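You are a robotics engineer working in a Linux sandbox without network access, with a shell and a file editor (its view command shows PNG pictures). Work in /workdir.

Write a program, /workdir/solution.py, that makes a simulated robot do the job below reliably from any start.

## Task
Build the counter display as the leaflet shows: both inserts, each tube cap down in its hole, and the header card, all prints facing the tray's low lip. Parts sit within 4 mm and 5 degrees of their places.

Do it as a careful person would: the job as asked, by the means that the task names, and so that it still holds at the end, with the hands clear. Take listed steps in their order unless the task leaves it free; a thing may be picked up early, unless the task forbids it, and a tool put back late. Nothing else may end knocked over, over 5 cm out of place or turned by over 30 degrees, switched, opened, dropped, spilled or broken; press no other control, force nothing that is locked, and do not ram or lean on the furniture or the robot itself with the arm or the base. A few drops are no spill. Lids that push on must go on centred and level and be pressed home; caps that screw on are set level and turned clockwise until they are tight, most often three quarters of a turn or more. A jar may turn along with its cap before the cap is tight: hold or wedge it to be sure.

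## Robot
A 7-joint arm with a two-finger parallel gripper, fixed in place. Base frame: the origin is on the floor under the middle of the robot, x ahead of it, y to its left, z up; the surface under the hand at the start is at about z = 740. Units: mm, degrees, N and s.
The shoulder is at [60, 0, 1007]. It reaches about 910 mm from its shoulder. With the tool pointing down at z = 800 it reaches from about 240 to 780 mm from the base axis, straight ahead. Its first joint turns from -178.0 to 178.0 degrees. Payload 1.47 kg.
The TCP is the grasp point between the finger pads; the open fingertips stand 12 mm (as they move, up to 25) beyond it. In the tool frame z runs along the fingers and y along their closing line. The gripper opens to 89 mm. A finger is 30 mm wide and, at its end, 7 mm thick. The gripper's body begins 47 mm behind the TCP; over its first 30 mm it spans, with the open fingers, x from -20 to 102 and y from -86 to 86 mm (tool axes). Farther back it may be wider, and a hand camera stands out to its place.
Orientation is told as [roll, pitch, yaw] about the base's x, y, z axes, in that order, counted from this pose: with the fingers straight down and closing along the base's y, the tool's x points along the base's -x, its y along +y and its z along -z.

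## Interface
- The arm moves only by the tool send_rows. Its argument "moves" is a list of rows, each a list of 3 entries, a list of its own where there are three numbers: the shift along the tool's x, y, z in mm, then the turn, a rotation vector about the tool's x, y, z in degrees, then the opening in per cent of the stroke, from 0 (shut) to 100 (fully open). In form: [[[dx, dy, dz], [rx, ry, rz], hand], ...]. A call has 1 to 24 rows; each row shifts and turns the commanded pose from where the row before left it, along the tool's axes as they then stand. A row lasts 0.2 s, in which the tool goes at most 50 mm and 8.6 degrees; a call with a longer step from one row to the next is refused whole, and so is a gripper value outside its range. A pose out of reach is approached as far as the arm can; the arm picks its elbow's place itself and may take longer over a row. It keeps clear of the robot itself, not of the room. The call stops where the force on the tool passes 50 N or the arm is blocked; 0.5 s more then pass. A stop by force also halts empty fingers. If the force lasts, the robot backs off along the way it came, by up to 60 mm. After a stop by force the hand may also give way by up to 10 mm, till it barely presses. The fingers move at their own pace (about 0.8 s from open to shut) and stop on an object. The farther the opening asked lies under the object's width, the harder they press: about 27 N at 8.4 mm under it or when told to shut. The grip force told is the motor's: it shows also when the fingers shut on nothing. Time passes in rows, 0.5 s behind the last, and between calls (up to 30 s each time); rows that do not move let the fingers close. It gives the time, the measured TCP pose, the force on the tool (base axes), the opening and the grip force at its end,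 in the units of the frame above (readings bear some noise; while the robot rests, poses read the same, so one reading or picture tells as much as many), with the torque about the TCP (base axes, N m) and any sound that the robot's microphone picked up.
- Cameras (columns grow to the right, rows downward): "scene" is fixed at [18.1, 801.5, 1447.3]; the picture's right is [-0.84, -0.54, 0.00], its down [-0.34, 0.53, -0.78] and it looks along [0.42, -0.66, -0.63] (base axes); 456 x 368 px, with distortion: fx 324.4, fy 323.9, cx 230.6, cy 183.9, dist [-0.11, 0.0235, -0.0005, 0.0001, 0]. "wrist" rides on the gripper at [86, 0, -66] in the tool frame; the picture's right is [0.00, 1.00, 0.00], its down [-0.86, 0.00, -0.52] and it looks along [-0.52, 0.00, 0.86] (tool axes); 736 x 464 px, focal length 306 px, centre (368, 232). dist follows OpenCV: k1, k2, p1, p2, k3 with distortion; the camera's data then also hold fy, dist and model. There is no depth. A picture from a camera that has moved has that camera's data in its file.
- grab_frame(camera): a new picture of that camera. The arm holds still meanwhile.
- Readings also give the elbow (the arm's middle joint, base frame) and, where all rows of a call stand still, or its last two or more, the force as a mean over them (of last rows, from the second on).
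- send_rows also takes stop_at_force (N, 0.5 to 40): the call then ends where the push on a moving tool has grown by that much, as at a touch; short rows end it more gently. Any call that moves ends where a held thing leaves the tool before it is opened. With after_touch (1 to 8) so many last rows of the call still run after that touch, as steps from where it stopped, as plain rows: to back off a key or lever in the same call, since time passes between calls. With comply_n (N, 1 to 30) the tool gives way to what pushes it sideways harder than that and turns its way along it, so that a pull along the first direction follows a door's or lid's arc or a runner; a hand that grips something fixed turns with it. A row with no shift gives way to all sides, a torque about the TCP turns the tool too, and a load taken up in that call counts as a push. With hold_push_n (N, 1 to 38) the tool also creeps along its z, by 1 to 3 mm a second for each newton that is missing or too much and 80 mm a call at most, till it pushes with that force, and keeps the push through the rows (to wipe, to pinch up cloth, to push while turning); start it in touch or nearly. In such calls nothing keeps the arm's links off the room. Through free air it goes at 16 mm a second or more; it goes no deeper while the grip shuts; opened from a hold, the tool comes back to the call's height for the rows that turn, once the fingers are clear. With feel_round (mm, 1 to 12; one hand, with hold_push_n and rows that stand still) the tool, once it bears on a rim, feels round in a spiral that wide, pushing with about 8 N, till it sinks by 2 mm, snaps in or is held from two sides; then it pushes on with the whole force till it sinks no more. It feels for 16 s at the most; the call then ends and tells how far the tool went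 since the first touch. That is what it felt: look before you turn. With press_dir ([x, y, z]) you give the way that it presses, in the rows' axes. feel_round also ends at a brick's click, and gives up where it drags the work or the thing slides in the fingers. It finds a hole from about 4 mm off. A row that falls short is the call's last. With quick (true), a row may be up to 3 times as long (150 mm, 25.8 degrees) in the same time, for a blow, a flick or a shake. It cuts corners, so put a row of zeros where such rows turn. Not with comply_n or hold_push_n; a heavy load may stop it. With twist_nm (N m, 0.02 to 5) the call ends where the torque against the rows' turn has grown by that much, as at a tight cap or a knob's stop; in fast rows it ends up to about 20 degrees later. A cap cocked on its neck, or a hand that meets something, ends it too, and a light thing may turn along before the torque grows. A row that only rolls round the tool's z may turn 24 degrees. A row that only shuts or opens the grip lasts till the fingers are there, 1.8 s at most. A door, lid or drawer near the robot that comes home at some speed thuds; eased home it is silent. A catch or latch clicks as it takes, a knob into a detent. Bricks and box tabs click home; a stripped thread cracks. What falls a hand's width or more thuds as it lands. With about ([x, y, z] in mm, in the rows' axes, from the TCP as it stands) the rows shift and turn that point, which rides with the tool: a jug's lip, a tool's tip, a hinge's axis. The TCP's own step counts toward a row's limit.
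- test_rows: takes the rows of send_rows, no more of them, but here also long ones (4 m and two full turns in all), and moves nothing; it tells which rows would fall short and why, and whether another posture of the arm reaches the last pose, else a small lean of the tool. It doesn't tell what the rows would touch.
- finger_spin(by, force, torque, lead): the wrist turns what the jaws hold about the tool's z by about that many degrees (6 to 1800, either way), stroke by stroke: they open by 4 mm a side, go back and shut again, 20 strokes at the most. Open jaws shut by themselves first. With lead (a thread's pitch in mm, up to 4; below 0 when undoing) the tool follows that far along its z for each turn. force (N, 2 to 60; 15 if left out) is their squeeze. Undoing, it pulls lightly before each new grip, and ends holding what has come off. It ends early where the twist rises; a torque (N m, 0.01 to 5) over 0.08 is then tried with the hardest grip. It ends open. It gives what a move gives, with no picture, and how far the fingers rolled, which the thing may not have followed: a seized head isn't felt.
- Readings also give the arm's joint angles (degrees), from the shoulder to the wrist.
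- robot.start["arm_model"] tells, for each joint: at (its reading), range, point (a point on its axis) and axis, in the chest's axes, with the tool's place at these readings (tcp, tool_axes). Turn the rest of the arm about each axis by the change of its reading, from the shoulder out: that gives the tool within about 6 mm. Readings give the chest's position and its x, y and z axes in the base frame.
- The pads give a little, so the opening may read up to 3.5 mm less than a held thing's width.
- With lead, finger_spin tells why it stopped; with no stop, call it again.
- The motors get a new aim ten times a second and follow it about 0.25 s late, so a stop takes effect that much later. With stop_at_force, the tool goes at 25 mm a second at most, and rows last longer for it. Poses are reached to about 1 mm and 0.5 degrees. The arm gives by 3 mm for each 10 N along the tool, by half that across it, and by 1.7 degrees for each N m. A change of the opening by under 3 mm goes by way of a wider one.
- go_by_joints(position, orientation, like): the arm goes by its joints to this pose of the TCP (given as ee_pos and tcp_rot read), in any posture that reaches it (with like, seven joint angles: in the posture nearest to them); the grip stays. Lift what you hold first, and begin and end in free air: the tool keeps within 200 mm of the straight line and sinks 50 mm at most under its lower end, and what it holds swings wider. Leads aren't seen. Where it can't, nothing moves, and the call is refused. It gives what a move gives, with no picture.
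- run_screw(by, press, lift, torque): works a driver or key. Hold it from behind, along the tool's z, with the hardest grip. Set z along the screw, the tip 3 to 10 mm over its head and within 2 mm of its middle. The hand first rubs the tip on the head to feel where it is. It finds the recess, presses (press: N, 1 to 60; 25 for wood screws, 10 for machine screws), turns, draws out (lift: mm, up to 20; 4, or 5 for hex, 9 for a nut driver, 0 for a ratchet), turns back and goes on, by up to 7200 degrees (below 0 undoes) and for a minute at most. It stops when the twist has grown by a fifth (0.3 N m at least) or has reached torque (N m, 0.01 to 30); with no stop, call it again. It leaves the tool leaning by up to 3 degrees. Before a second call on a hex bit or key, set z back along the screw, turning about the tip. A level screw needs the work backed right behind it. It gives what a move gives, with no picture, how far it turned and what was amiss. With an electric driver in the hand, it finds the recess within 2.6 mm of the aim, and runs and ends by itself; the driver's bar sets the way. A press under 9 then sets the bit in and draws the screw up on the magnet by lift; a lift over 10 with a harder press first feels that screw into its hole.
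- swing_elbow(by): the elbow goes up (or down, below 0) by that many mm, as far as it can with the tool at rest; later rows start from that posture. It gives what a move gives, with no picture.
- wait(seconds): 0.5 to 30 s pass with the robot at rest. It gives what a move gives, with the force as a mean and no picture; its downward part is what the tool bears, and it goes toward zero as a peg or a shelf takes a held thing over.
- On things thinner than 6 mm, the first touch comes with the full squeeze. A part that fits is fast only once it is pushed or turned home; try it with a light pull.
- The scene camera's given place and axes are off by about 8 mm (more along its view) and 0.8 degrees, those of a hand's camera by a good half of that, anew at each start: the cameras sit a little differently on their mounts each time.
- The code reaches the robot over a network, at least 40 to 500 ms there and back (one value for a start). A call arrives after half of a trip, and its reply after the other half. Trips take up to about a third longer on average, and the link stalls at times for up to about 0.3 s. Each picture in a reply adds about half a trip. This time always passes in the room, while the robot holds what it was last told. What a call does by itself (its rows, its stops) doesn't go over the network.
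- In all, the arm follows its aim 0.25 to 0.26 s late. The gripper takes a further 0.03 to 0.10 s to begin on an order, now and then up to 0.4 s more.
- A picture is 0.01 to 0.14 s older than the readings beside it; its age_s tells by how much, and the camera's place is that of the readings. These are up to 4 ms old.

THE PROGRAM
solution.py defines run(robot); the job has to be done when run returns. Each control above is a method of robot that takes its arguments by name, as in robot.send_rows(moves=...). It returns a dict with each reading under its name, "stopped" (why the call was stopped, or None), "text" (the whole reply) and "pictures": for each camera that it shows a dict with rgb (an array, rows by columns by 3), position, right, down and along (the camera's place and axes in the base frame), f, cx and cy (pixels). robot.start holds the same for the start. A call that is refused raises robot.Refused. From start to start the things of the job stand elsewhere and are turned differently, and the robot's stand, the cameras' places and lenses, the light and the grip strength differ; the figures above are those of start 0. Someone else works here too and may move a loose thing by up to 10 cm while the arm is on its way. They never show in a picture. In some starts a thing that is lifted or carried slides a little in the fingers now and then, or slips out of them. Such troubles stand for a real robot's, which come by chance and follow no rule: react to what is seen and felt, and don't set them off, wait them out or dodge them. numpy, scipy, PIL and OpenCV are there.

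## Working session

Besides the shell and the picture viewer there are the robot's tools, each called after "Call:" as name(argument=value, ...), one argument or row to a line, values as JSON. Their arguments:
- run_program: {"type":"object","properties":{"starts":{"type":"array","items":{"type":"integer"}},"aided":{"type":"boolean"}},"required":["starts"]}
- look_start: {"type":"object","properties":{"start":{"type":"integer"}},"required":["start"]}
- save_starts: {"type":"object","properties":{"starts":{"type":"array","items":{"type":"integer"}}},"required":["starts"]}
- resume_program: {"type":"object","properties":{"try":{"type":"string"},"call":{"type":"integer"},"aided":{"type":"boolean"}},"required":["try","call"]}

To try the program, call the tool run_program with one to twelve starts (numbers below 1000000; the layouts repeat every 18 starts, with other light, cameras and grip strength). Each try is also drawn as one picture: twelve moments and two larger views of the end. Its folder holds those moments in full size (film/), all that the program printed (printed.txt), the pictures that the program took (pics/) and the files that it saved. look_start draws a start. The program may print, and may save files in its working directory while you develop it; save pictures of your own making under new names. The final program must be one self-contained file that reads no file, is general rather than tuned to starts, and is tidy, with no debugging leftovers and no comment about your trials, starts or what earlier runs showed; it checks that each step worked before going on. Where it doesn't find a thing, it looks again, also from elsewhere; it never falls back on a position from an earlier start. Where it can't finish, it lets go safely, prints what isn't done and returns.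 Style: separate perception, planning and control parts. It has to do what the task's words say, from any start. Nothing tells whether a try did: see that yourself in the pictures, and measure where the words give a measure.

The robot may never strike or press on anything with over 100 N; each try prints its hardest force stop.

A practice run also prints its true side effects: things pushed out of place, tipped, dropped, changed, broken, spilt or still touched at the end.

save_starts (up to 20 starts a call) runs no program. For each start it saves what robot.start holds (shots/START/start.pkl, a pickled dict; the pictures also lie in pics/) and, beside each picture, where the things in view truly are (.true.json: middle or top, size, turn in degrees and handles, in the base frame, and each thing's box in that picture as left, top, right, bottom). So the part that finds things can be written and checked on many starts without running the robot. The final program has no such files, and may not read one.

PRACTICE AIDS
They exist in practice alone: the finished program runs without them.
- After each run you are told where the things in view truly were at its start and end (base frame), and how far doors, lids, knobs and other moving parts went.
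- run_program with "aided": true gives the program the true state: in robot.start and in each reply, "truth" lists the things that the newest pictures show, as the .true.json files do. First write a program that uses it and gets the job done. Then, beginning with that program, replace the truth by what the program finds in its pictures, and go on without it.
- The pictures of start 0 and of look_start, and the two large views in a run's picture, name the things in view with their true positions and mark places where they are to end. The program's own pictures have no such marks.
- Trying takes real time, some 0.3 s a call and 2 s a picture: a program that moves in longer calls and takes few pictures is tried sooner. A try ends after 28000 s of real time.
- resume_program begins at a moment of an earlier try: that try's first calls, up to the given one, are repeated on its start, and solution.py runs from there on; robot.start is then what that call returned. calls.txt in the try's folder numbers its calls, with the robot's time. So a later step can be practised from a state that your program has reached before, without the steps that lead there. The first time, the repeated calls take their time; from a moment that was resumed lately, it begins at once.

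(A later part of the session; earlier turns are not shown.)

```bash
cd /workdir && cat dev/src/g_scout.py; cat dev/debug.py
```

```text
SURVEY_HEIGHT = 360.0
SEARCH_TURNS = (0, 10, -10, 5)
PLENTY = 70


class Scout:
    """Leads the arm about, looks, and keeps track of where the things are."""

    def __init__(self, robot):
        self.arm = Arm(robot)
        self.eye = Eye(robot.start["pictures"]["wrist"], self.arm.pose)
        self.kinematics = Kinematics(np.add(robot.start["chest position"], robot.start["arm_model"]["point"][0]))
        self.things, self.overview = [], []
        self.planner = Planner(self.kinematics, self.eye, self.things)
        self.move = None
        self.missed, self.lost, self.doubts = set(), collections.Counter(), []
        self.turns = collections.defaultdict(lambda: itertools.cycle(SEARCH_TURNS))

    def the(self, kind):
        return next(thing for thing in self.things if thing.kind == kind)

    def others(self, thing):
        return [other for other in self.things if other is not thing]

    def display(self):
        """The tray and the parts that are in it."""
        return [self.the("tray"), *[thing for thing in self.things if thing.rest == "built"]]

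    # ---------------------------------------------------------------- getting about

    def space(self):
        if self.move is None:
            return self.planner.space(self.arm.opening)
        return self.planner.space(self.arm.width, self.move.thing, self.move.grasp.hold)

    def travel(self, joints):
        route = self.space().route(self.arm.joints, joints)
        if route is None:
            raise Trouble("there is no free way for the arm")
        self.arm.follow(self.kinematics, route)

    def rise(self):
        height = self.eye.table + SURVEY_HEIGHT - self.arm.pose[2, 3]
        if height > 0:
            self.arm.glide(raised(self.arm.aim, height))

    # ---------------------------------------------------------------- looking

    def look(self):
        """Takes a picture, and notes the things that it shows to be gone from their places."""
        view = View(self.arm.picture(), self.arm.pose, self.eye)
        if self.move is not None:
            self.move.thing.pose = self.arm.pose @ self.move.grasp.hold
        if self.planner.ground is not None:
            self.missed |= {thing for thing in self.things if thing.kind in PARTS and thing not in self.lost
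                            and self.eye.misses(view, thing, self.others(thing))}
        return view

    def look_at(self, point, distances, yaws, tilts):
        """A view of a point from the first free one of some sides, counted from straight outward; or None."""
        joints = self.planner.vantage(self.space(), point, distances, self.kinematics.azimuth(point) + np.array(yaws), tilts)
        if joints is None:
            return None
        self.travel(joints)
        return self.look()

    def look_around(self, point, turn=0):
        """Wide views of a point: from above, from both sides and from the robot."""
        views = (self.look_at(point, (350, 400, 300, 460), np.add(yaws, turn), tilts)
                 for yaws, tilts in (((0, 30, -30), (-23, -10, -35)), ((80, 55, 110), (5, -8, -55)),
                                     ((-80, -55, -110), (5, -8, -55)), ((0, 30, -30), (-55, -45))))
        return [view for view in views if view is not None]

    def survey(self, turn):
        """Views of the whole table from high above it."""
        views = []
        for pose in self.planner.survey_poses(turn):
            if self.planner.ground is None:
                self.arm.settle(pose, self.kinematics.posture(pose))
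            elif (joints := self.planner.first_free(self.space(), [raised(pose, up) for up in (0, 40, 80)])) is not None:
                self.travel(joints)
            else:
                continue
            views.append(self.look())
        return views

    # ---------------------------------------------------------------- the first measurements

    def take_stock(self):
        """Finds all parts, if need be from other angles."""
        self.rise()
        for turn in SEARCH_TURNS:
            self.overview = self.survey(turn)
            self.things[:] = stock_of(self.eye, self.overview)
            lacking = PARTS - collections.Counter(thing.kind for thing in self.things)
            if not lacking:
                self.planner.mark_ground()
                return True
        raise Unfinished("could not find the " + ", the ".join(lacking))

    def touch_table(self):
        """Measures the height of the table with the fingertips."""
        arm = self.arm
        arm.grip(40)
        peg = Thing("pink tube", frame((*self.the("tray").middle[:2], self.eye.table)))
        for _, spot in self.planner.spots(peg, standing=True):
            station = self.planner.touch_station(spot.pose[:3, 3], self.kinematics.azimuth(spot.middle), arm.opening)
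            if station is not None:
                self.travel(station.before)
                if arm.probe(raised(station.pose, 12)) or not arm.probe(raised(station.pose, -15), step=2.5, force=3):
                    raise self.blocked(spot)
                change = arm.pose[2, 3] - station.pose[2, 3]
                self.eye.table += change
                for thing in self.things:
                    thing.pose = raised(thing.pose, change)
                arm.glide(raised(station.pose, 50))
                return True
        raise Unfinished("there is no free spot on the table")

    def blocked(self, spot):
        """Keeps clear, from now on, of a spot where the table was not felt."""
        self.things.append(Thing("obstacle", frame((*spot.middle[:2], self.eye.table))))
        return Bump("the table was not where it was expected")

    def calibrate(self):
        """Fits the camera's mount, the tray and the parts to the overview and to close views, and finds the table's edge."""
        self.find_missed()
        tray, card, views = self.the("tray"), self.the("card"), list(self.overview)
        for yaws, tilts in (((0, 30, -30), (0, -15)), ((90, 70, 50), (-10, -25, 5)), ((-90, -70, -50), (-10, -25, 5)),
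                            ((-145, 145, -125, 125), (-10, 5, 20))):
            views.append(self.look_at(tray.middle, (250, 290, 330, 380), yaws, tilts))
        views = masked([view for view in views if view], [thing for thing in self.things if thing.kind in ("leaflet", "card")])
        self.eye.calibrate(views, [thing for thing in self.things if thing.kind in PARTS and thing not in {card, *self.missed}],
                           self.things)
        self.planner.brink = brink_of(self.eye, self.overview, self.planner.ground)
        self.find_in(self.overview, card, area_around(card.middle, 20))
        return tray not in self.missed

    # ---------------------------------------------------------------- keeping track

    def refit(self, view, thing, freedom):
        """Corrects a resting thing's pose by a view. Tells whether the view bears it out."""
        starts = first_guesses(thing)
        fit = (self.eye.steady_fit if freedom is NESTED else self.eye.best_fit)(view, thing, freedom, starts, self.others(thing))
        if fit.share > thing.shape.sure:
            thing.pose = fit.thing.pose
            self.missed.discard(thing)
        return fit.share > thing.shape.sure

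    def expect(self, view, thing):
        """Corrects the pose of a loose thing.

        One view is not enough for a thing that is off the table; that has been measured from several sides.
        """
        off_table = thing.rest == "askew" or (thing.is_tube and thing.rest == "upright" and thing.pose[2, 3] > self.eye.table + 8)
        if not off_table and not self.refit(view, thing, resting_freedom(thing)):
            self.doubt(thing)

    def doubt(self, thing):
        """Has a thing sought that a view does not show, unless that was done for this very view and it was there."""
        poses = (thing.pose, self.arm.pose)
        if not any(all(apart(*pair)[0] < 8 for pair in zip(poses, earlier)) for earlier in self.doubts):
            self.doubts.append(poses)
            self.missed.add(thing)
            raise Trouble(f"the {thing.kind} is not where it was")

    def track_display(self, view, shifts=((0, 0),)):
        """Corrects the display by a view: as a whole, then the tray and the inserts each a little.

        Tells whether the view shows it.
        """
        tray, *built = parts = self.display()
        whole = replace(tray, riders=tuple(part.at(inverse(tray.pose) @ part.pose) for part in built))
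        fit = self.eye.steady_fit(view, whole, ON_TABLE, [(x, y, 0, 0, 0, 0) for x, y in shifts],
                                  [thing for thing in self.things if thing not in parts])
        if fit.share < tray.shape.sure and (fit.share < SUPPORTED or fit.count < PLENTY):
            return False
        for part in parts:
            part.pose = fit.thing.pose @ inverse(whole.pose) @ part.pose
        for part in parts:
            if part is tray or part.kind in INSERT_HEIGHTS:
                self.refit(view, part, NESTED)
        self.missed.discard(tray)
        return True

    def expect_display(self, view):
        if not self.track_display(view):
            self.doubt(self.the("tray"))

    def find(self, thing):
        """Looks for a thing that is not where it was: around that place from several sides, then everywhere."""
        point, turn = np.r_[thing.middle[:2], self.eye.table + 30], next(self.turns[thing])
        views = self.look_around(point, 3 * turn)
        if thing.kind == "tray" and len(self.display()) > 1:
            around = list(itertools.product(range(-100, 101, 20), repeat=2))
            return any(self.track_display(view, around) for view in views)
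        if np.linalg.norm(self.the("tray").middle - point) < 200 and thing.kind != "tray":
            any(map(self.track_display, views))
        return (self.find_in(views, thing, area_around(point, 190))
                or self.find_in(self.survey(turn), thing, WORK_AREA))

    def find_in(self, views, thing, area):
        """Tells whether some views show a thing in an area, and if so notes how it rests there.

        A tube whose print can't be seen counts as askew: it has to be laid out in the open first.
        """
        if thing.kind == "card":
            return self.find_card(views, thing, area)
        for found in sightings(self.eye, views, thing.kind, area, self.others(thing), thing.shape.rests):
            thing.pose, thing.rest = found.pose, found.rest
            if thing.is_tube and thing.rest != "askew" and print_side(views, thing, self.others(thing)) <= 0:
                thing.rest = thing.rest if self.find_print(thing) else "askew"
            return True
        return False

    def find_card(self, views, card, area):
        """Seeks the card in its block, and then where it may have fallen."""
        for found in sightings(self.eye, views, card.kind, area, self.others(card), ["upright"]):
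            card.pose, card.rest, self.the("block").pose = found.pose, found.rest, block_of(found).pose
            return True
        area = np.clip(area, self.planner.ground.min(0).T - 20, self.planner.ground.max(0).T + 60)
        for found in sightings(self.eye, views, card.kind, area, self.others(card), ["askew"]):
            card.pose, card.rest = right_way_up(self.eye, views, found, card.pose).pose, found.rest
            return True
        return False

    def find_print(self, tube):
        """Looks at a tube's faces, which are alike from its end, till one tells where the print is."""
        along, others = heading(tube.pose) - self.kinematics.azimuth(tube.middle), self.others(tube)
        for yaw in sorted(wrapped(along + np.array([90, -90, 60, -60, 120, -120])), key=abs):
            view = self.look_at(tube.middle, (220, 280, 340), [yaw], (20, 35, 10) if tube.rest == "upright" else (-23, -10))
            fit = view and self.eye.fit([view], tube, ON_TABLE, others)
            if fit and fit.share > tube.shape.sure and (side := print_side([view], fit.thing, others)):
                tube.pose = tube.pose @ frame(yaw=180 * (side < 0))
                return True
        return False

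    def find_missed(self):
        """Seeks the missed things; those that don't turn up are lost till they are needed."""
        while self.missed:
            thing = min(self.missed, key=self.things.index)
            if self.find(thing):
                del self.lost[thing]
            else:
                self.lost[thing] += 1
            self.missed.discard(thing)


# ---- development logging (not part of the final program)
import pickle, time, traceback
np.set_printoptions(precision=1, suppress=True, linewidth=200)
NAMES={'display tray':'tray','tall display insert':'tall insert','low display insert':'low insert','header card':'card','body cream travel tube':'cream tube','foot balm travel tube':'pink tube','hand cream travel tube':'green tube','display leaflet':'leaflet','slotted block':'block'}
class Spy:
    def __init__(s,r): s.r=r; s.start=r.start; s.Refused=r.Refused; s.n=0; s.t=0; s.truth=[]; s.job=None; s.k=0; s.seen={}
    def __getattr__(s,name):
        def call(**kw):
            s.n+=1
            try: r=getattr(s.r,name)(**kw)
            except s.r.Refused as e: log('   REFUSED',name,str(e)[:80]); raise
            s.t=r.get('time_s',s.t)
            if r.get('stopped'): log('   stop:',r['stopped'][:(34 if 'as was asked' in r['stopped'] else 200)],r['ee_pos'],r['wrist_force'],r['torque'],'w',r['width'])
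            if 'thud' in r['text'] or 'sound' in r['text'] or 'heard' in r['text']: log('   SOUND',[l for l in r['text'].split('\n') if 'thud' in l or 'sound' in l or 'heard' in l])
            if name=='grab_frame':
                t=r.get('truth') or []; s.truth=[dict(x,kind=NAMES.get(x['name'],x['name'])) for x in (t['things'] if isinstance(t,dict) else t)]
                J=s.job; p=dict(r['pictures']['wrist']); p['png']=cv2.imencode('.png',p.pop('rgb'))[1]
                pickle.dump({'pic':p,'truth':s.truth,'tool':J.arm.pose,'width':J.arm.width,'mount':J.eye.mount,'given':J.eye.given,'table':J.eye.table,'grey':J.eye.grey,'things':[(x.kind,x.pose,x.rest) for x in J.things],'hold':J.move.grasp.hold if J.move else None,'sideways':bool(J.move and J.move.grasp.style!='top'),'call':s.n},open('p%03d.pkl'%s.k,'wb')); s.k+=1
            return r
        return call
SPY=None
def log(*a): print('%4d %5.0f'%(SPY.n,SPY.t),*a,flush=True)
def off(th):
    m=th.middle; c=[t for t in SPY.truth if t['kind']==th.kind]
    if not c: return '-'
    t=min(c,key=lambda t:np.linalg.norm(t['centre']-m)); dy=wrapped(heading(th.pose)-t['yaw'])
    if 'insert' in th.kind: dy=(dy+90)%180-90
    return 'err %s tilt %s'%(np.r_[m-t['centre'],dy],t.get('tilt'))
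def wrap(cls,name,before=None,after=None):
    f=getattr(cls,name,None)
    if f is None: return
    def g(self,*a,**k):
        c=before(self,*a,**k) if before else None
        r=f(self,*a,**k)
        if after: after(self,r,c,*a,**k)
        return r
    setattr(cls,name,g)
LAST={}
for _n in('best_fit','steady_fit'): wrap(Eye,_n,after=lambda s,r,c,v,t,*a,**k:(LAST.update(share=r.share),t.riders and s.steady_fit.__name__ and LAST.update(whole=(r.count,round(r.share,2)))))
wrap(Job,'track_display',before=lambda s,*a:s.the('tray').pose,after=lambda s,r,c,*a:log('  display p%03d'%(SPY.k-1),r,LAST.pop('whole',''),'moved',(s.the('tray').pose-c)[:2,3],*[off(t).split(' tilt')[0][4:] for t in s.display()[:3]]))
wrap(Job,'straighten',after=lambda s,r,c,t:log('STRAIGHTEN',t.kind,off(t)))
wrap(Job,'drag',before=lambda s,t,st:log('DRAG',t.kind,t.middle,'hd %.0f'%heading(t.pose),'at',st.pose[:3,3],'way',st.way,'turn %.0f'%st.turn),after=lambda s,r,c,t,st:log('  dragged',s.arm.pose[:3,3],s.arm.reading['wrist_force'],s.arm.reading['stopped']))
wrap(Eye,'calibrate',after=lambda s,r,c,*a,**k:log('calibrated',np.round(twist_between(np.eye(4),s.mount),2).tolist(),'table %.1f'%s.table))
def dump(s,p):
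    k=s.places.index(p) if False else [i for i,q in enumerate(s.places) if q is p][0]
    log('=== FILL',k,p.kind,p.offset[:3,3])
    st={k_:v for k_,v in SPY.start.items() if k_ in('chest position','arm_model')}
    pickle.dump(dict(k=k,start=st,given=s.eye.given,mount=s.eye.mount,table=s.eye.table,grey=s.eye.grey,ground=s.planner.ground,brink=s.planner.brink and s.planner.brink.pose,things=[(x.kind,x.pose,x.rest) for x in s.things],
        places=[(q.kind,s.things.index(q.base),q.offset,q.depth,s.things.index(q.part) if q.part else None) for q in s.places],aim=s.arm.aim,opening=s.arm.opening,reading={a:b for a,b in s.arm.reading.items() if a not in('pictures','truth')}),open('state%d.pk'%k,'wb'))
wrap(Job,'fill',before=dump)
wrap(Job,'find_card',before=lambda s,v,c,a:len(s.places) and (log('  find_card p%03d'%(SPY.k-1),len(v)),pickle.dump(dict(k=SPY.k,n=len(v),pose=c.pose,rest=c.rest,area=a,brink=s.planner.brink and s.planner.brink.pose,ground2=s.planner.ground,things=[(x.kind,x.pose,x.rest) for x in s.others(c)]),open('fc%03d.pk'%SPY.k,'wb'))))
wrap(Job,'calibrate',after=lambda s,r,c:log('BRINK',s.planner.brink and (s.planner.brink.pose[:2,3],'%.1f'%heading(s.planner.brink.pose))))
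wrap(Job,'find',before=lambda s,t,*a:log('FIND',t.kind,t.middle),after=lambda s,r,c,t,*a:log('  found',r,t.rest,t.middle,'hd %.0f'%heading(t.pose),off(t)))
wrap(Job,'take',before=lambda s,m:log('take',m.thing.kind,m.thing.rest,m.thing.middle,'->',m.target.rest,m.target.middle,m.grasp.style,'cost %d/%d/%d'%(m.grasp.cost,m.pick.cost,m.put.cost)),after=lambda s,r,c,m:log('  took w',s.arm.width))
wrap(Job,'refit',before=lambda s,v,t,*a,**k:t.pose,after=lambda s,r,c,v,t,*a,**k:(a[0] is not NESTED or (not r and t.kind!='tray')) and log('  refit p%03d'%(SPY.k-1),t.kind,r,'%.2f'%LAST['share'],'moved',np.r_[(t.pose-c)[:2,3],wrapped(heading(t.pose)-heading(c))],off(t)))
wrap(Job,'measure_hold',before=lambda s,*a,**k:s.move.grasp.hold,after=lambda s,r,c,*a,**k:s.move and log('  hold p%03d'%(SPY.k-1),r,'%.2f'%LAST['share'],twist_between(c,s.move.grasp.hold),off(s.move.thing),'w',s.arm.width))
for _n in ('enter_well','enter_hole','enter_slot','enter_tipped'): wrap(Job,_n,after=lambda s,r,c,p,pose,*a,**k:log('  enter',r,'at',twist_between(pose,s.arm.pose)[:3]*[1,1,-1],s.arm.reading['wrist_force'],s.arm.reading['torque']))
wrap(Job,'dips',after=lambda s,r,c,entry,within,mark=None:log('  dips',r,twist_between(m:=(entry@s.move.grasp.hold if mark is None else mark),s.arm.pose@inverse(entry)@m)[:3],'n',SPY.n-c,s.arm.reading['wrist_force'],s.arm.reading['torque']),before=lambda s,*a:SPY.n)
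wrap(Job,'bottoms',after=lambda s,r,c,pose,*a:log('  bottoms',r,'%.1f'%(s.arm.pose[2,3]-pose[2,3])))
wrap(Job,'confirm',after=lambda s,r,c,p:log('  confirm',r,p.part and off(p.part)))
wrap(Job,'look',before=lambda s:set(s.missed),after=lambda s,r,c:s.missed-c and log('  MISSED p%03d'%(SPY.k-1),[(t.kind,t.middle.round()) for t in s.missed-c]))
wrap(Arm,'_send',after=lambda s,r,c,poses,**k:(not r and not s.reading['stopped']) and log('  SHORT',len(poses),[np.round(apart(s.pose,p)[0]) for p in poses][-30:],s.joints,s.reading['text'][:300]))
_init=Trouble.__init__
def _tinit(s,*a): log('  TROUBLE',*a); _init(s,*a)
Trouble.__init__=_tinit
_jinit=Job.__init__
def _ji(s,r): _jinit(s,r); r.job=s
Job.__init__=_ji
DROPS={}
_seat=Job.seat
def _dseat(s,place):
    k=[i for i,q in enumerate(s.places) if q is place][0]
    if DROPS.get(k):
        d=DROPS[k].pop(0); a=s.arm; s.travel(s.move.put.before); R=s.the('tray').pose[:3,:3]
        log('=== DROP',k,d)
        if d[2]>0: a.glide(raised(a.aim,d[2]))
        a.glide(shifted(a.aim,R@(d[0],d[1],0)))
        if d[2]<0: a.glide(raised(a.aim,d[2]))
        o=a.opening; a.grip(a.width+12); a.rest(); a.glide(raised(a.aim,25)); a.grip(o)
        s.arm.picture(); th=s.move.thing; P=s.the('tray').pose
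        log('  fell',[(placed(inverse(P),np.array([t['centre']],float))[0].round().tolist(),round(wrapped(t['yaw']-heading(P))),t.get('tilt')) for t in SPY.truth if t['kind']==th.kind and not any(np.linalg.norm(o.middle-t['centre'])<6 for o in s.others(th))])
        raise Bump('dropped')
    return _seat(s,place)
Job.seat=_dseat
LOWOFF=[]
_tipped=Job.enter_tipped
def _otipped(s,place,pose):
    r=_tipped(s,place,pose)
    if r and LOWOFF:
        o=LOWOFF[SPY.seed%len(LOWOFF)]; log('=== LOWOFF',o); s.arm.settle(shifted(s.arm.aim,place.pose[:3,:3]@o))
    return r
Job.enter_tipped=_otipped
STOP_AT=None
_fill=Job.fill
def _sfill(s,p):
    if STOP_AT is not None and p is s.places[STOP_AT]: raise Unfinished('test ends')
    return _fill(s,p)
Job.fill=_sfill
CARDDROP=None
_send=Arm._send
def _csend(s,poses,**o):
    global CARDDROP
    J=SPY.job
    if CARDDROP and J.move is not None and J.move.thing.kind=='card' and len(poses)>7 and not o:
        rows=CARDDROP[SPY.seed%len(CARDDROP)]; n=min(rows,len(poses)-3,21); CARDDROP=None
        part=[s.aim,*poses[:n+2]]; op=s.opening
        s.reading=s.robot.send_rows(moves=[[st[:3].tolist(),st[3:].tolist(),100*(op if i<n-1 else 14)/STROKE] for i,st in enumerate(map(twist_between,part,part[1:]))])
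        s.aim=s.pose; s.opening=14; s.grip(op); log('=== CARDDROP',n,len(poses),s.pose[:3,3]); s.picture()
        log('  fell',[(t['centre'],t['yaw'],t.get('tilt')) for t in SPY.truth if t['kind']=='card'],'block',J.the('block').middle,'tray',J.the('tray').middle)
        return False
    return _send(s,poses,**o)
Arm._send=_csend
_run=run
RESUME=None
def resumed(r):
    d=pickle.load(open(RESUME,'rb')); r.start={**d['reading'],**d['start'],'pictures':{'wrist':dict(position=[0,0,0],right=[1,0,0],down=[0,1,0],along=[0,0,1])}}
    J=Job(r); J.eye.given,J.eye.mount,J.eye.table,J.eye.grey=d['given'],d['mount'],d['table'],d['grey']; J.planner.ground=d['ground']; J.planner.brink=Thing('brink',d['brink']) if 'brink' in d else None
    J.things[:]=[Thing(t[0],t[1],'upright' if t[0]=='tray' else t[2]) for t in d['things']]; J.arm.aim,J.arm.opening=d['aim'],d['opening']
    J.places=[Place(a,J.things[b],c,e,None if f is None else J.things[f]) for a,b,c,e,f in d['places']]
    try:
        for p in J.places[d['k']:RESUME_END]: J.fill(p)
    except Unfinished as e: print('Stopped',e)
    J.withdraw()
def endcheck():
    T=SPY.truth; tr=[t for t in T if t['kind']=='tray']
    if not tr: return 'no truth'
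    P=frame((*tr[0]['centre'][:2],740),tr[0]['yaw']); want=[('card',(0,SLOT_MIDDLE,104))]
    for k,y in INSERT_PLACES.items():
        want+=[(k,(0,y,4+INSERT_HEIGHTS[k]/2))]+[(c+' tube',(x,y,4+INSERT_HEIGHTS[k]-18+50)) for c,x in zip(TUBE_ROWS[k],HOLE_XS)]
    out=[]
    for k,p in want:
        p=placed(P,np.array([p],float))[0]; c=[t for t in T if t['kind']==k]
        if not c: out.append((99,99,99)); continue
        t=min(c,key=lambda t:np.linalg.norm(t['centre']-p)); dy=wrapped(t['yaw']-tr[0]['yaw'])
        if 'insert' in k: dy=(dy+90)%180-90
        out.append((np.linalg.norm(t['centre']-p),abs(dy),t.get('tilt',0)))
    out=np.array(out); return 'END card %s rest %s'%(out[0].round(1).tolist(),out[1:].max(0).round(1).tolist())
def run(robot):
    global SPY
    SPY=Spy(robot); import os; SPY.seed=int(os.getcwd().split('start')[-1].split('/')[0]) if 'start' in os.getcwd() else int(robot.start['ee_pos'][0]*10); t0=time.time()
    import sys, io, contextlib
    with open('log.txt','w') as f:
        with contextlib.redirect_stdout(f):
            try: (resumed if RESUME else _run)(SPY)
            except Exception: traceback.print_exc(file=f); err=traceback.format_exc().strip().split('\n')[-1]
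            else: err=''
    L=open('log.txt').read(); print([l for l in L.split('\n') if l.startswith('Stopped')],'troubles',L.count('TROUBLE'),'finds',L.count('FIND'),'misfits',L.count('enter False'))
    print('calls',SPY.n,'pics',SPY.k,'sim %.0f real %.0f cpu %.0f'%(SPY.t,time.time()-t0,time.process_time()),err,endcheck())
```

```bash
cd /workdir && awk '/=== FILL 10/{p=1} p' runs/044_start131/log.txt | cut -c1-190; ls runs/044_start131 | head -100 | tr '\n' ' '
```

```text
 542   800 === FILL 10 card [ 0.  58.7  4. ]
 542   800 take card upright [ 493.9 -116.5  848.3] -> built [526.7 194.  844.4] top cost 10/0/12
 547   814   refit p063 card True 0.90 moved [-0.6 -0.4  0.1] err [-0.3 -0.9  0.3  0.4] tilt 2
 553   819   hold p064 True 0.96 [-1.  -0.2  0.  -0.1  0.   0. ] err [-0.2 -0.2  0.8  0.2] tilt 2 w 2.7
 554   820   took w 2.7
 555   825    SOUND ['heard: thud']
 556   826 === CARDDROP 14 19 [ 505.3  206.5 1078. ]
 558   827   fell [([542.0, 313.0, 741.0], -26.0, 90)] block [ 497.2 -116.4  757.4] tray [499.3 142.  759.4]
 558   827   TROUBLE the arm was stopped
 562   830   display p066 True (np.int64(181), np.float64(0.8)) moved [-0.4  0.5] [-0.1 -0.4  0.4  0.1] [ -15.6 -118.3  103.4   -1.9] [-0.6  0.8  0.4  0.1]
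 562   830   refit p066 card False 0.00 moved [0. 0. 0.] err [ -15.6 -118.3  103.4   -1.9] tilt 90
 578   858   refit p070 card False 0.06 moved [0. 0. 0.] err [ -15.6 -118.3  103.4   -1.9] tilt 90
 578   858   refit p070 card False 0.05 moved [0. 0. 0.] err [ -15.6 -118.3  103.4   -1.9] tilt 90
 578   858   refit p070 card False 0.04 moved [0. 0. 0.] err [ -15.6 -118.3  103.4   -1.9] tilt 90
 578   858   refit p070 card True 0.35 moved [0.3 0.2 0.7] err [ -12.3 -112.4  103.2   -1.2] tilt 90
 578   858   confirm True err [ -12.3 -112.4  103.2   -1.2] tilt 90
calls.txt film film.png log.txt p000.pkl p001.pkl p002.pkl p003.pkl p004.pkl p005.pkl p006.pkl p007.pkl p008.pkl p009.pkl p010.pkl p011.pkl p012.pkl p013.pkl p014.pkl p015.pkl p016.pkl p017.pkl p018.pkl p019.pkl p020.pkl p021.pkl p022.pkl p023.pkl p024.pkl p025.pkl p026.pkl p027.pkl p028.pkl p029.pkl p030.pkl p031.pkl p032.pkl p033.pkl p034.pkl p035.pkl p036.pkl p037.pkl p038.pkl p039.pkl p040.pkl p041.pkl p042.pkl p043.pkl p044.pkl p045.pkl p046.pkl p047.pkl p048.pkl p049.pkl p050.pkl p051.pkl p052.pkl p053.pkl p054.pkl p055.pkl p056.pkl p057.pkl p058.pkl p059.pkl p060.pkl p061.pkl p062.pkl p063.pkl p064.pkl p065.pkl p066.pkl p067.pkl p068.pkl p069.pkl p070.pkl pics printed.txt solution.py state0.pk state1.pk state10.pk state2.pk state3.pk state4.pk state5.pk state6.pk state7.pk state8.pk state9.pk 
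```

```bash
cd /workdir && for d in runs/0{3,4}*; do [ -f $d/log.txt ] && awk '/=== FILL 10/{p=1} p' $d/log.txt | awk -v d=$d '/refit .* card/{l=l" "$6"/"$7} /take card/{l=""} /enter/{l=""} /confirm/{print d, l, $4, $5,$6,$7,$8,$9,$10; l=""}'; done | cut -c1-130 | tail -90
```

```text
runs/030_start45  True/0.96 True err [-0.8 0.3 0.3 -0.4] tilt
runs/030_start46  True/0.74 True err [-0. -0.1 0.2 0.2] tilt
runs/030_start47  True/0.70 True err [-0.1 -0.2 0.4 0.4] tilt
runs/030_start48  True/0.78 True err [-0.3 -0.2 0.5 -0.3] tilt
runs/030_start49  True/0.58 True err [-0.1 0.1 0.3 0.1] tilt
runs/031_start37  True/0.35 True err [ 0.1 -3.2 0.4 0.1]
runs/031_start48  True/0.71 True err [ 0. 0. 0.3 -0.4]
runs/031_start50  True/0.67 True err [-0.4 -0.1 0.4 0.2] tilt
runs/031_start53  True/0.92 True err [-0.1 -0.3 0.4 -0.1] tilt
runs/032_start36  True/0.92 True err [ 0.5 0.5 0.3 -0.2]
runs/032_start42  True/0.86 True err [-0.2 -0.3 0.4 -0.3] tilt
runs/032_start43  True/0.60 True err [-0.8 0.3 0.5 0.5] tilt
runs/032_start51  True/0.48 True err [ 0.5 -0.3 0.2 -0.2]
runs/032_start52  True/0.60 True err [ 0.1 -0. 0.3 0.1]
runs/032_start53  True/0.92 True err [0.3 0.5 0.2 0.5] tilt
runs/033_start36  True/0.94 True err [-0.4 -0.7 0.2 0.1] tilt
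runs/034_start54  True/0.97 True err [-0. 0. 0.3 -0.3] tilt
runs/034_start55  True/0.69 True err [0.2 0.2 0.4 0.4] tilt
runs/034_start56  True/0.96 True err [0.3 0.1 0.4 0.2] tilt
runs/034_start57  True/0.95 True err [-0.5 -0.5 0.2 -0.1] tilt
runs/034_start58  True/0.97 True err [0.1 0.5 0.4 0.4] tilt
runs/034_start59  True/0.63 True err [-0.3 -0.8 0.2 -0.4] tilt
runs/034_start60  True/0.96 True err [-0.4 -0.2 0.6 0.5] tilt
runs/034_start61  True/0.90 True err [-0.3 0.2 0.5 0.2] tilt
runs/034_start62  True/0.98 True err [-0. -0.2 0.4 -0.1] tilt
runs/034_start63  True/0.83 True err [-0.1 -0. 0.5 0. ]
runs/034_start64  True/0.55 True err [-0.1 0.3 0.4 0.3] tilt
runs/034_start65  True/0.82 True err [ 0.3 -0.2 0.4 0.3]
runs/035_start66  True/0.71 True err [0.2 0. 0.5 0.1] tilt
runs/035_start68  True/0.81 True err [-0.2 0.2 0.2 0.3] tilt
runs/035_start69  True/0.81 True err [-0.3 0.1 0.3 -0.2] tilt
runs/035_start70  True/0.78 True err [-0.4 0.4 0.2 0.1] tilt
runs/035_start71  True/0.69 True err [ 0.5 0.3 0.5 -0.2]
runs/035_start72  True/0.85 True err [ 0.2 0.1 0.1 -0.1]
runs/035_start73  True/0.63 True err [ 0.3 -0. 0.3 0.3]
runs/035_start74  True/0.92 True err [-0.5 -0.4 0.4 0. ]
runs/035_start75  True/0.97 True err [-0.3 0.6 0.2 -0.3] tilt
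runs/035_start76  True/0.72 True err [-0.2 -0.3 0.4 -0.2] tilt
runs/035_start77  True/0.67 True err [ 0.2 0.1 0.3 -0.4]
runs/036_start67  True/0.76 True err [ 0.3 -0.8 0.3 0.5]
runs/036_start78  True/0.92 True err [ 0.2 0.2 0.2 -0.3]
runs/036_start80  True/0.93 True err [-0.5 0.3 0.3 0.2] tilt
runs/036_start81  True/0.62 True err [ 0.1 -0.5 0.3 -0.4]
runs/036_start82  True/0.71 True err [ 0.5 -0.1 0.5 -0.2]
runs/036_start83  True/0.91 True err [-0.3 0.5 0.7 0.3] tilt
runs/036_start84  True/0.83 True err [-0.2 -0.5 0.3 0.2] tilt
runs/036_start85  True/0.82 True err [-0. 0. 0.3 0.3] tilt
runs/036_start86  True/0.76 True err [-0.4 -0. 0.4 0.2] tilt
runs/036_start87  True/0.81 True err [-0. -0.1 0.2 -0.4] tilt
runs/036_start88  True/0.92 True err [-0.3 -0.5 0.2 -0.2] tilt
runs/038_start100  True/0.80 True err [-0.4 -0.2 0.5 0. ]
runs/038_start89  True/0.86 True err [-0.3 -0.4 0.4 -0. ]
runs/038_start90  True/0.73 True err [-0.2 -0.3 0.4 0.1] tilt
runs/038_start91  True/0.74 True err [0.2 0.1 0.4 0.5] tilt
runs/038_start92  True/0.92 True err [-0.1 -0.2 0.3 -0. ]
runs/038_start93  True/0.99 True err [-0. -0.5 0.3 -0.1] tilt
runs/038_start94  True/0.74 True err [-0.2 -0.2 0.3 -0.4] tilt
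runs/038_start95  True/0.85 True err [-0.3 -0.3 0.2 -0.1] tilt
runs/038_start96  True/0.74 True err [ 0.2 0.8 0.4 -0.1]
runs/038_start97  True/0.67 True err [-0.5 -0.1 0.1 -0.1] tilt
runs/038_start98  True/0.99 True err [ 0.1 -0.5 0.4 0.2]
runs/038_start99  True/0.82 True err [-0.8 -0.4 0.4 0.1] tilt
runs/039_start1  True/1.00 False/0.00 False/0.03 False/0.02 False/0.00 False/0.05 False None     
runs/039_start10  True/0.77 False/0.04 False/0.29 False/0.28 False/0.00 False/0.12 False None     
runs/039_start3  True/0.95 False/0.03 False/0.05 False/0.01 False/0.09 False/0.04 False None     
runs/039_start4  True/0.88 False/0.03 False/0.03 False/0.02 False/0.16 False/0.24 False None     
runs/039_start7  True/0.98 False/0.02 False/0.03 False/0.03 False/0.00 False/0.00 False None     
runs/041_start3  True/0.92 False/0.05 False/0.03 False/0.07 False/0.02 False/0.02 False None     
runs/041_start5  True/0.64 True err [-0.2 -0.1 0.3 0.2] tilt
runs/042_start120  True/0.60 True err [ 0.5 -0.3 0.3 -0.1]
runs/042_start121  True/0.95 True err [-0.4 -0.2 0.3 0.3] tilt
runs/042_start127  True/0.98 False/0.02 False/0.04 False/0.01 False/0.00 False/0.07 False None     
runs/042_start128  True/0.92 True err [ 0.1 0.6 0.3 -0.2]
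runs/043_start10  True/0.69 True err [ 1.2 -0.1 0.4 -0.1]
runs/043_start123  True/0.81 True err [0.3 0.2 0.4 0.3] tilt
runs/043_start127  True/0.52 False/0.06 False/0.04 False/0.01 False/0.00 False/0.07 False None     
runs/043_start127  True/0.90 True err [-0.1 -0.1 0.5 0.1] tilt
runs/043_start3  True/0.93 False/0.01 False/0.03 False/0.01 False/0.03 False/0.03 False None     
runs/043_start3  True/1.00 True err [ 0.3 -0.3 0.5 -0.3]
runs/044_start122  True/0.33 True err [-1. 2.1 0.6 -0.3] tilt
runs/044_start126  True/0.99 True err [-0.4 0.3 0.4 -0.3] tilt
runs/044_start129  True/0.91 False/0.05 False/0.10 False/0.03 False/0.03 False/0.02 False None     
runs/044_start130  True/1.00 True err [-0.4 -0.4 0.4 -0.2] tilt
runs/044_start131  True/0.90 False/0.00 False/0.06 False/0.05 False/0.04 True/0.35 True err [ -12.3 -112.4 103.2 -1.2]
runs/044_start132  True/0.96 True err [-0.5 -0.3 0.3 -0.2] tilt
runs/044_start133  True/0.86 True err [-0.1 0.3 0.4 -0.2] tilt
runs/044_start134  True/0.87 True err [-0.5 0.4 0.2 -0.1] tilt
```

```bash
cd /workdir && cat dev/src/d_stock.py; cat dev/pt.py dev/cd5.py dev/cd6.py dev/cd9.py
```

```text
WORK_AREA = ((200, 1050), (-560, 780))
LIKELY, SUPPORTED, MOST_EDGES, FEW_EDGES = 0.62, 0.3, 0.56, 22
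OFF_TABLE = ("askew", "wedged")
PARTS = collections.Counter(["card", "tray", *INSERT_HEIGHTS, *[colour + " tube" for row in TUBE_ROWS.values() for colour in row]])


def area_around(point, radius):
    return [(value - radius, value + radius) for value in point[:2]]


def table_spots(eye, kind, area):
    """The spots at which a kind of thing is sought in an area (x range, y range) of the table."""
    return lattice(*[np.arange(*span, SHAPES[kind].grain) for span in area], [eye.table])


def insert_spots(things, xs, ys):
    """Spots on the tops of the inserts among some things."""
    return [placed(thing.pose, lattice(xs, ys, [INSERT_HEIGHTS[thing.kind]])) for thing in things if thing.kind in INSERT_HEIGHTS]


def resting_spots(eye, kind, rest, area, others):
    """Where a thing may rest. A tube may also stand on an insert, or be wedged in one of its holes."""
    if rest == "wedged":
        return np.vstack(insert_spots(others, HOLE_XS, [0]))
    perched = rest == "upright" and kind.endswith("tube")
    return np.vstack([table_spots(eye, kind, area), *insert_spots(others if perched else [], range(-90, 91, 5), range(-25, 26, 5))])


def masked(views, things):
    """Copies of some views in which the things are not looked at."""
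    copies = [copy.copy(view) for view in views]
    for view, thing in itertools.product(copies, things):
        view.cover(thing)
    return copies


def resting_freedom(thing):
    return ASKEW if thing.rest in OFF_TABLE else LEANING if thing.kind == "card" else ON_TABLE


def first_guesses(thing):
    """The twists from which a thing is fitted: the card may lean either way, and a loose insert's holes look alike."""
    if thing.kind == "card":
        return [(0, 0, 0, lean, 0, 0) for lean in (0, 2, -2)]
    loose_insert = thing.kind in INSERT_HEIGHTS and thing.rest != "built"
    return [(holes * HOLE_PITCH, 0, 0, 0, 0, 0) for holes in ((0, 1, -1) if loose_insert else (0,))]


def variants(thing):
    """The poses that a thing's colours don't tell apart."""
    if thing.is_fallen_card:
        return [thing, thing.spun(pitch=90)]
    return [thing, thing.spun(yaw=180)] if thing.kind == "tray" else [thing]


def right_way_up(eye, views, card, former):
    """A fallen card turned as its print shows. Where only its back shows, it is taken to have toppled from its former pose."""
    _, brown, _, _, header, _ = card.shape.rests["upright"].patches
    flips = [card.spun(yaw, pitch) for yaw in (0, 180) for pitch in (0, 180)]
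    return max(flips, key=lambda flip: eye.likeness(views, [brown, header], flip.pose[None])[0] + 0.05 * flip.pose[:3, 0] @ former[:3, 0])


def brink_of(eye, views, ground):
    """The table's near edge, which is sought from the area that the things take toward the robot; or None."""
    near, right = ground.min(0)[0]
    found = eye.search(views, "brink", "upright", lattice(near - np.arange(0, 400, 4), [right + 200], [eye.table]))
    return next((eye.fit(views, brink).thing for likeness, brink in found if likeness > LIKELY), None)


def print_side(views, tube, others):
    """1 if the views show a tube's dark label on the side that its pose tells, -1 if on the other, 0 if they don't tell."""
    votes = 0
    for view in views:
        side = -unit(view.pose[:3, 3] - tube.middle) @ tube.pose[:3, 1]
        points = placed(tube.pose, tube_face(np.linspace(-8, 8, 9), (41, 32, 83, 90)) * (1, np.sign(side), 1))
        pixels = view.project(points)
        if abs(side) > 0.5 and view.lookup(view.open, pixels).all() and not view.hides(others, points).any():
            label, beyond = view.colours(pixels[:, None]).sum(-1).reshape(-1, 2).T
            contrast = np.median(label / np.maximum(beyond, 1))
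            votes += np.sign(side) * (1 if contrast < 0.72 else -1 if contrast > 0.84 else 0)
    return np.sign(votes)


def fills_hole(view, tube):
    """Whether a tube is in the hole in which it should stand. An empty hole is far darker than the insert's top, and no greener."""
    rings = (circle(radius, (0, 0, HOLE_DEPTH)) for radius in (HOLE_RADIUS / 3, HOLE_RADIUS + 6))
    hole, top = (np.median(view.colours(view.project(placed(tube.pose, ring))[:, None])[:, 0], 0) for ring in rings)
    red, green, _ = (hole + 6) / (top + 6)
    return hole.sum() > 0.58 * top.sum() or green > 1.04 * red


def sightings(eye, views, kind, area, others, rests, count=1):
    """Up to count things of a kind that rest in an area, best first; others are known and not sought.

    It takes views from several sides to find a thing that rests askew, or a tube that is wedged in a hole.
    Such a tube counts as upright.
    """
    others = [other for other in others if other.kind not in ("block", "obstacle")]
    rated = []
    for rest in rests:
        aloft = rest in OFF_TABLE or (rest == "upright" and kind.endswith("tube"))
        clear = masked(views, [other for other in others if not aloft or other.kind in (kind, "leaflet", "card")])
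        for likeness, rough in eye.search(clear, kind, rest, resting_spots(eye, kind, rest, area, others), count + 3):
            reaches, support = ((24, 18, 14, 10), MOST_EDGES) if rough.is_fallen_card else ((10,) * aloft, SUPPORTED)
            for variant in variants(rough) if likeness > LIKELY else []:
                fit = eye.fit(clear, variant, resting_freedom(variant), others, (*reaches, 7, 4, 2, 2))
                likeness = eye.shows(clear, fit.thing)
                if likeness > LIKELY and fit.count > FEW_EDGES and fit.share * (likeness if rough.is_tube else 1) > support:
                    rated.append((likeness * fit.share * (0.85 if aloft else 1), fit.thing))
    found = []
    for _, thing in sorted(rated, key=lambda entry: -entry[0]):
        if len(found) < count and all(np.linalg.norm(thing.middle - other.middle) > 22 for other in found + others):
            reversed_tube = thing.is_tube and print_side(views, thing, others) < 0
            found.append(thing.at(thing.pose @ frame(yaw=180 * reversed_tube), "upright" if thing.rest == "wedged" else None))
    return found


def stock_of(eye, views):
    """Finds everything on the table in the first views, and roughly the camera's mount with it."""

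    def roughly(kind, seen, count=1, rest="upright"):
        found = eye.search(seen, kind, rest, table_spots(eye, kind, WORK_AREA), count)
        return [thing for likeness, thing in found if likeness > LIKELY]

    clear = masked(views, roughly("leaflet", views) + roughly("card", views))
    large = roughly("tray", clear) + roughly("tall insert", clear, 2)
    tubes = [tube for kind, count in PARTS.items() if "lying" in SHAPES[kind].rests
             for tube in roughly(kind, masked(clear, large), count, "lying")]
    eye.calibrate(clear, tubes, reaches=(12, 9, 6, 4, 2))
    things = roughly("leaflet", views) + roughly("tin", views)
    for kind, count in PARTS.items():
        things += sightings(eye, views, kind, WORK_AREA, things, [next(iter(SHAPES[kind].rests))], count)
    return things + [block_of(thing) for thing in things if thing.kind == "card"]
import pickle,glob,sys,time
for f in ('a_head','b_parts','c_see','d_stock','e_plan'): exec(open(f'/workdir/dev/src/{f}.py').read())
_Eye=Eye
NOM=np.array([[0,-np.cos(np.radians(31)),-np.sin(np.radians(31)),86],[1,0,0,0],[0,-np.sin(np.radians(31)),np.cos(np.radians(31)),-66],[0,0,0,1.]])
def Eye():
    return _Eye(dict(position=NOM[:3,3],right=NOM[:3,0],down=NOM[:3,1],along=NOM[:3,2]),np.eye(4))
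def toolof(d): r=d['rot']; return frame(d['ee'],r[2],r[1],r[0])@np.diag([-1.,1,-1,1])
np.set_printoptions(precision=2,suppress=True,linewidth=170)
NAMES={'display tray':'tray','tall display insert':'tall insert','low display insert':'low insert','header card':'card','body cream travel tube':'cream tube','foot balm travel tube':'pink tube','hand cream travel tube':'green tube','display leaflet':'leaflet','slotted block':'block'}
def load(files,eye):
    views=[];T={}
    for f in files:
        d=pickle.load(open(f,'rb')); views.append(View(d['pic'],toolof(d),eye)); views[-1].d=d
        for t in d['truth'] or []: T[(t['name'],tuple(t['centre']))]=t
    return views,[dict(t,kind=NAMES.get(t['name'],t['name'])) for t in T.values()]
def err(th,T):
    m=th.middle
    if th.kind=='leaflet': m=placed(th.pose,np.array([[0,96.5,132.]]))[0]
    c=[t for t in T if t['kind']==th.kind]
    if not c: return np.r_[m[:2],0]
    t=min(c,key=lambda t:np.linalg.norm(t['centre']-m)); dy=wrapped(heading(th.pose)-t['yaw'])
    if 'insert' in th.kind: dy=(dy+90)%180-90
    return np.r_[(m-t['centre'])[:2],dy]
def draw(view,things,scale=1,reach=None):
    im=cv2.resize(np.clip(view.rgb,0,255).astype(np.uint8)[:,:,::-1],None,fx=scale,fy=scale,interpolation=cv2.INTER_CUBIC)
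    m=cv2.resize((~view.open).astype(np.uint8),None,fx=scale,fy=scale,interpolation=cv2.INTER_NEAREST)>0
    im[m]=im[m]//2+np.uint8([60,0,0])
    for th in things:
        for line in [silhouette(view,th)]+[rim_line(view,th,r) for r in th.shape.rims]:
            for u in view.project(placed(th.pose,line[0])): cv2.circle(im,tuple(((u+.5)*scale).astype(int)),0 if scale<2 else 1,(0,0,255),-1)
        if reach:
            for e in edges_of(view,th,reach,[o for o in things if o is not th]):
                for u in e.pixels: cv2.circle(im,tuple(((u+.5)*scale).astype(int)),0 if scale<2 else 1,(0,255,0),-1)
    return im
RUNS=sorted(glob.glob('/workdir/runs/009_*')+glob.glob('/workdir/runs/010_*'))
def topdown(W,title='',sc=0.55,extra=()):
    im=np.full((int(800*sc),int(1200*sc),3),235,np.uint8)
    f=lambda P:np.c_[(700-P[:,1])*sc,(950-P[:,0])*sc].astype(np.int32)
    col={'tray':(30,50,90),'card':(0,0,0),'block':(160,160,160),'leaflet':(255,200,200),'tin':(200,80,0),'tall insert':(60,140,190),'low insert':(110,190,230),'cream tube':(120,200,200),'pink tube':(160,110,240),'green tube':(80,160,60)}
    for t in sorted(W,key=lambda t:(t.kind!='leaflet',t.kind!='tray')):
        cv2.fillConvexPoly(im,cv2.convexHull(f(placed(t.pose,t.shape.corners))),col[t.kind])
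        if t.is_tube: cv2.circle(im,tuple(f(placed(t.pose,np.array([[0,0,8.]])))[0]),3,(0,0,0),-1)
        if t.kind=='tray': cv2.polylines(im,[f(placed(t.pose,np.array([[-99,60,0],[99,60,0.]])))],0,(0,0,255),2)
    for r in (320,690): cv2.circle(im,tuple(f(np.array([[60,0.]]))[0]),int(r*sc),(200,200,200),1)
    for P in extra:
        for u in f(P): cv2.circle(im,tuple(u),1,(0,0,255),-1)
    cv2.putText(im,title,(4,16),0,0.55,(0,0,0),1); return im
def shot(f,eye=None):
    d=pickle.load(open(f,'rb')); p=d['pic']; p['rgb']=cv2.imdecode(p['png'],1)
    if eye is None:
        eye=Eye(); eye.mount,eye.table,eye.grey=d['mount'],d['table'],d['grey']; eye.given=d.get('given',NOM)
    v=View(p,d['tool'],eye); v.d=d; v.things=[Thing(*t) for t in d['things']]
    for t in v.things:
        if t.rest=='held': t.pose=d['tool']@d['hold']
    v.truth=d['truth']; v.held=next((t for t in v.things if t.rest=='held'),None)
    v.get=lambda k:[t for t in v.things if t.kind==k][0]
    return v
exec(open('/workdir/dev/cd7.py').read())
import os
def setup(name):
    run,i=name.split('_'); d=f'{run}_start{i}'; cache=f'/tmp/cardsetup_{name}.pk'
    if not os.path.exists(cache):
        F=dropshots(run,int(i)); h=shot(F[0]).held
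        last=int(F[-8][-7:-4]) if run=='039' else {'041_3':79,'041_4':89,'041_5':70}[name] if run=='041' else int(re.search(r'find_card p(\d+)',open(f'/workdir/runs/{d}/log.txt').read().split('CARDDROP')[1]).group(1))
        eye,views,ground,T,things,c0=case(d,last)
        area=np.clip(area_around(c0.middle,190),ground.min(0).T-20,ground.max(0).T+60)
        c=right_way_up(eye,views,sightings(eye,views,'card',area,things,['askew'])[0],h.pose); print(cerr(c,T))
        b=brink_of(eye,[shot(f'/workdir/runs/{d}/p{k:03d}.pkl',eye) for k in range(7)],ground)
        pickle.dump((eye.table,ground,b.pose,[(t.kind,t.pose,t.rest) for t in things+[c]]),open(cache,'wb'))
    table,ground,b,things=pickle.load(open(cache,'rb')); eye=Eye(); eye.table=table
    things=[Thing(*t) for t in things]; P=Planner(Kinematics((60,0,1007)),eye,things); P.ground,P.brink=ground,Thing('brink',b)
    tray=[t for t in things if t.kind=='tray'][0]
    return P,things[-1],Place('card',tray,frame((0,SLOT_MIDDLE,TRAY_FLOOR)),34)
def sim(name):
    P,c,place=setup(name); things,eye=P.things,P.eye; print(name,c.middle.round(),'tilt %.0f'%np.degrees(np.arccos(c.pose[2,2])),'face','up' if c.pose[2,1]<0 else 'down')
    trail=[placed(c.pose,part_balls(c)[:,:3])]
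    for step in range(9):
        near=any(t.is_tube and np.linalg.norm((t.middle-c.middle)[:2])<150 for t in things)
        t0=time.time(); m=P.next_move(c,[] if near else place.goals()); t1=time.time()
        if m:
            print('   MOVE near',near,'->',m.target.rest,m.target.middle.round(),'cost %d/%d/%d'%(m.grasp.cost,m.pick.cost,m.put.cost),'tool z',m.grasp.pose[:3,2],'hold',leading_corner(m.grasp.hold)[:3,3].round(),'%.1fs'%(t1-t0),flush=True)
            if m.target.rest=='built': break
            c.pose=frame((*m.target.middle[:2],eye.table+1.4),heading(m.target.pose))@c.shape.rests['askew'].pose
        else:
            s=P.freeing(c,place.pose)
            if s is None: print('   STUCK %.1fs'%(time.time()-t1),flush=True); break
            print('   drag near',near,'at',(s.pose[:3,3]-c.middle).round(),'way',s.way.round(),'turn %.0f j7 %.0f'%(s.turn,s.before[6]),'%.1fs %.1fs'%(t1-t0,time.time()-t1),flush=True)
            p=s.pose[:3,3]; q=frame(p+s.way,s.turn)@frame(-p)@c.pose; mid=placed(q,c.shape.middle[None])[0]
            flip=frame(c.shape.middle,180*(c.pose[2,1]>0))@frame(-c.shape.middle)
            c.pose=frame((*mid[:2],eye.table+1.4),np.degrees(np.arctan2(q[1,2],q[0,2]))-90)@c.shape.rests['askew'].pose@flip
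        trail.append(placed(c.pose,np.r_[np.linspace((-94,0,0),(-94,0,200),20),np.linspace((94,0,0),(94,0,200),20),np.linspace((-94,0,200),(94,0,200),60),np.linspace((-94,0,0),(94,0,0),12)]))
    trail+=[placed(P.brink.pose,lattice(range(-1200,1200,15),[0],[0]))]
    cv2.imwrite(f'/tmp/cd5_{name}.png',topdown([t for t in things if t.kind not in('card','obstacle')],name,0.33,trail))
for name in sys.argv[1:]: sim(name)
__name__='x'
exec(open('/workdir/dev/cd1.py').read())
def sheet(run,ks,name,things=None,crop=(368,300)):
    ims=[]
    for k in ks:
        v=shot(f'/workdir/runs/{run}/p{k:03d}.pkl'); im=draw(v,things(v) if things else [])
        c=[t for t in v.truth if t['kind']=='card']; u=v.project(np.array([c[0]['centre']]))[0] if c else (368,232)
        x=int(np.clip(u[0]-crop[0]//2,0,736-crop[0])); y=int(np.clip(u[1]-crop[1]//2,0,464-crop[1])); im=im[y:y+crop[1],x:x+crop[0]].copy(); cv2.putText(im,f'{run[4:]} {k}',(4,16),0,0.55,(0,255,255),1); ims.append(im)
    while len(ims)%4: ims.append(0*ims[0])
    return np.vstack([np.hstack(ims[k:k+4]) for k in range(0,len(ims),4)])
exec(open('/workdir/dev/cd7.py').read())
def refind(run,k,verbose=False):
    d=pickle.load(open(f'/workdir/runs/{run}/fc{k+1:03d}.pk','rb')); eye,views,ground,T,things,c0=case(run,k,d['n'])
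    things=[Thing(*t) for t in d['things']]; t0=time.time()
    area=np.clip(d['area'],ground.min(0).T-20,ground.max(0).T+60)
    up=sightings(eye,views,'card',d['area'],things,['upright'])
    found=sightings(eye,views,'card',area,things,['askew'],2)
    print(run,k,'up',len(up),[(cerr(right_way_up(eye,views,c,d['pose']),T),'%.0f'%gaps(c.middle+10*UP,solids(things))) for c in found],'%.0fs'%(time.time()-t0),flush=True)
    return eye,views,things,found,area,T
if len(sys.argv)>1:
    for k in sys.argv[2:]: refind(sys.argv[1],int(k))
```

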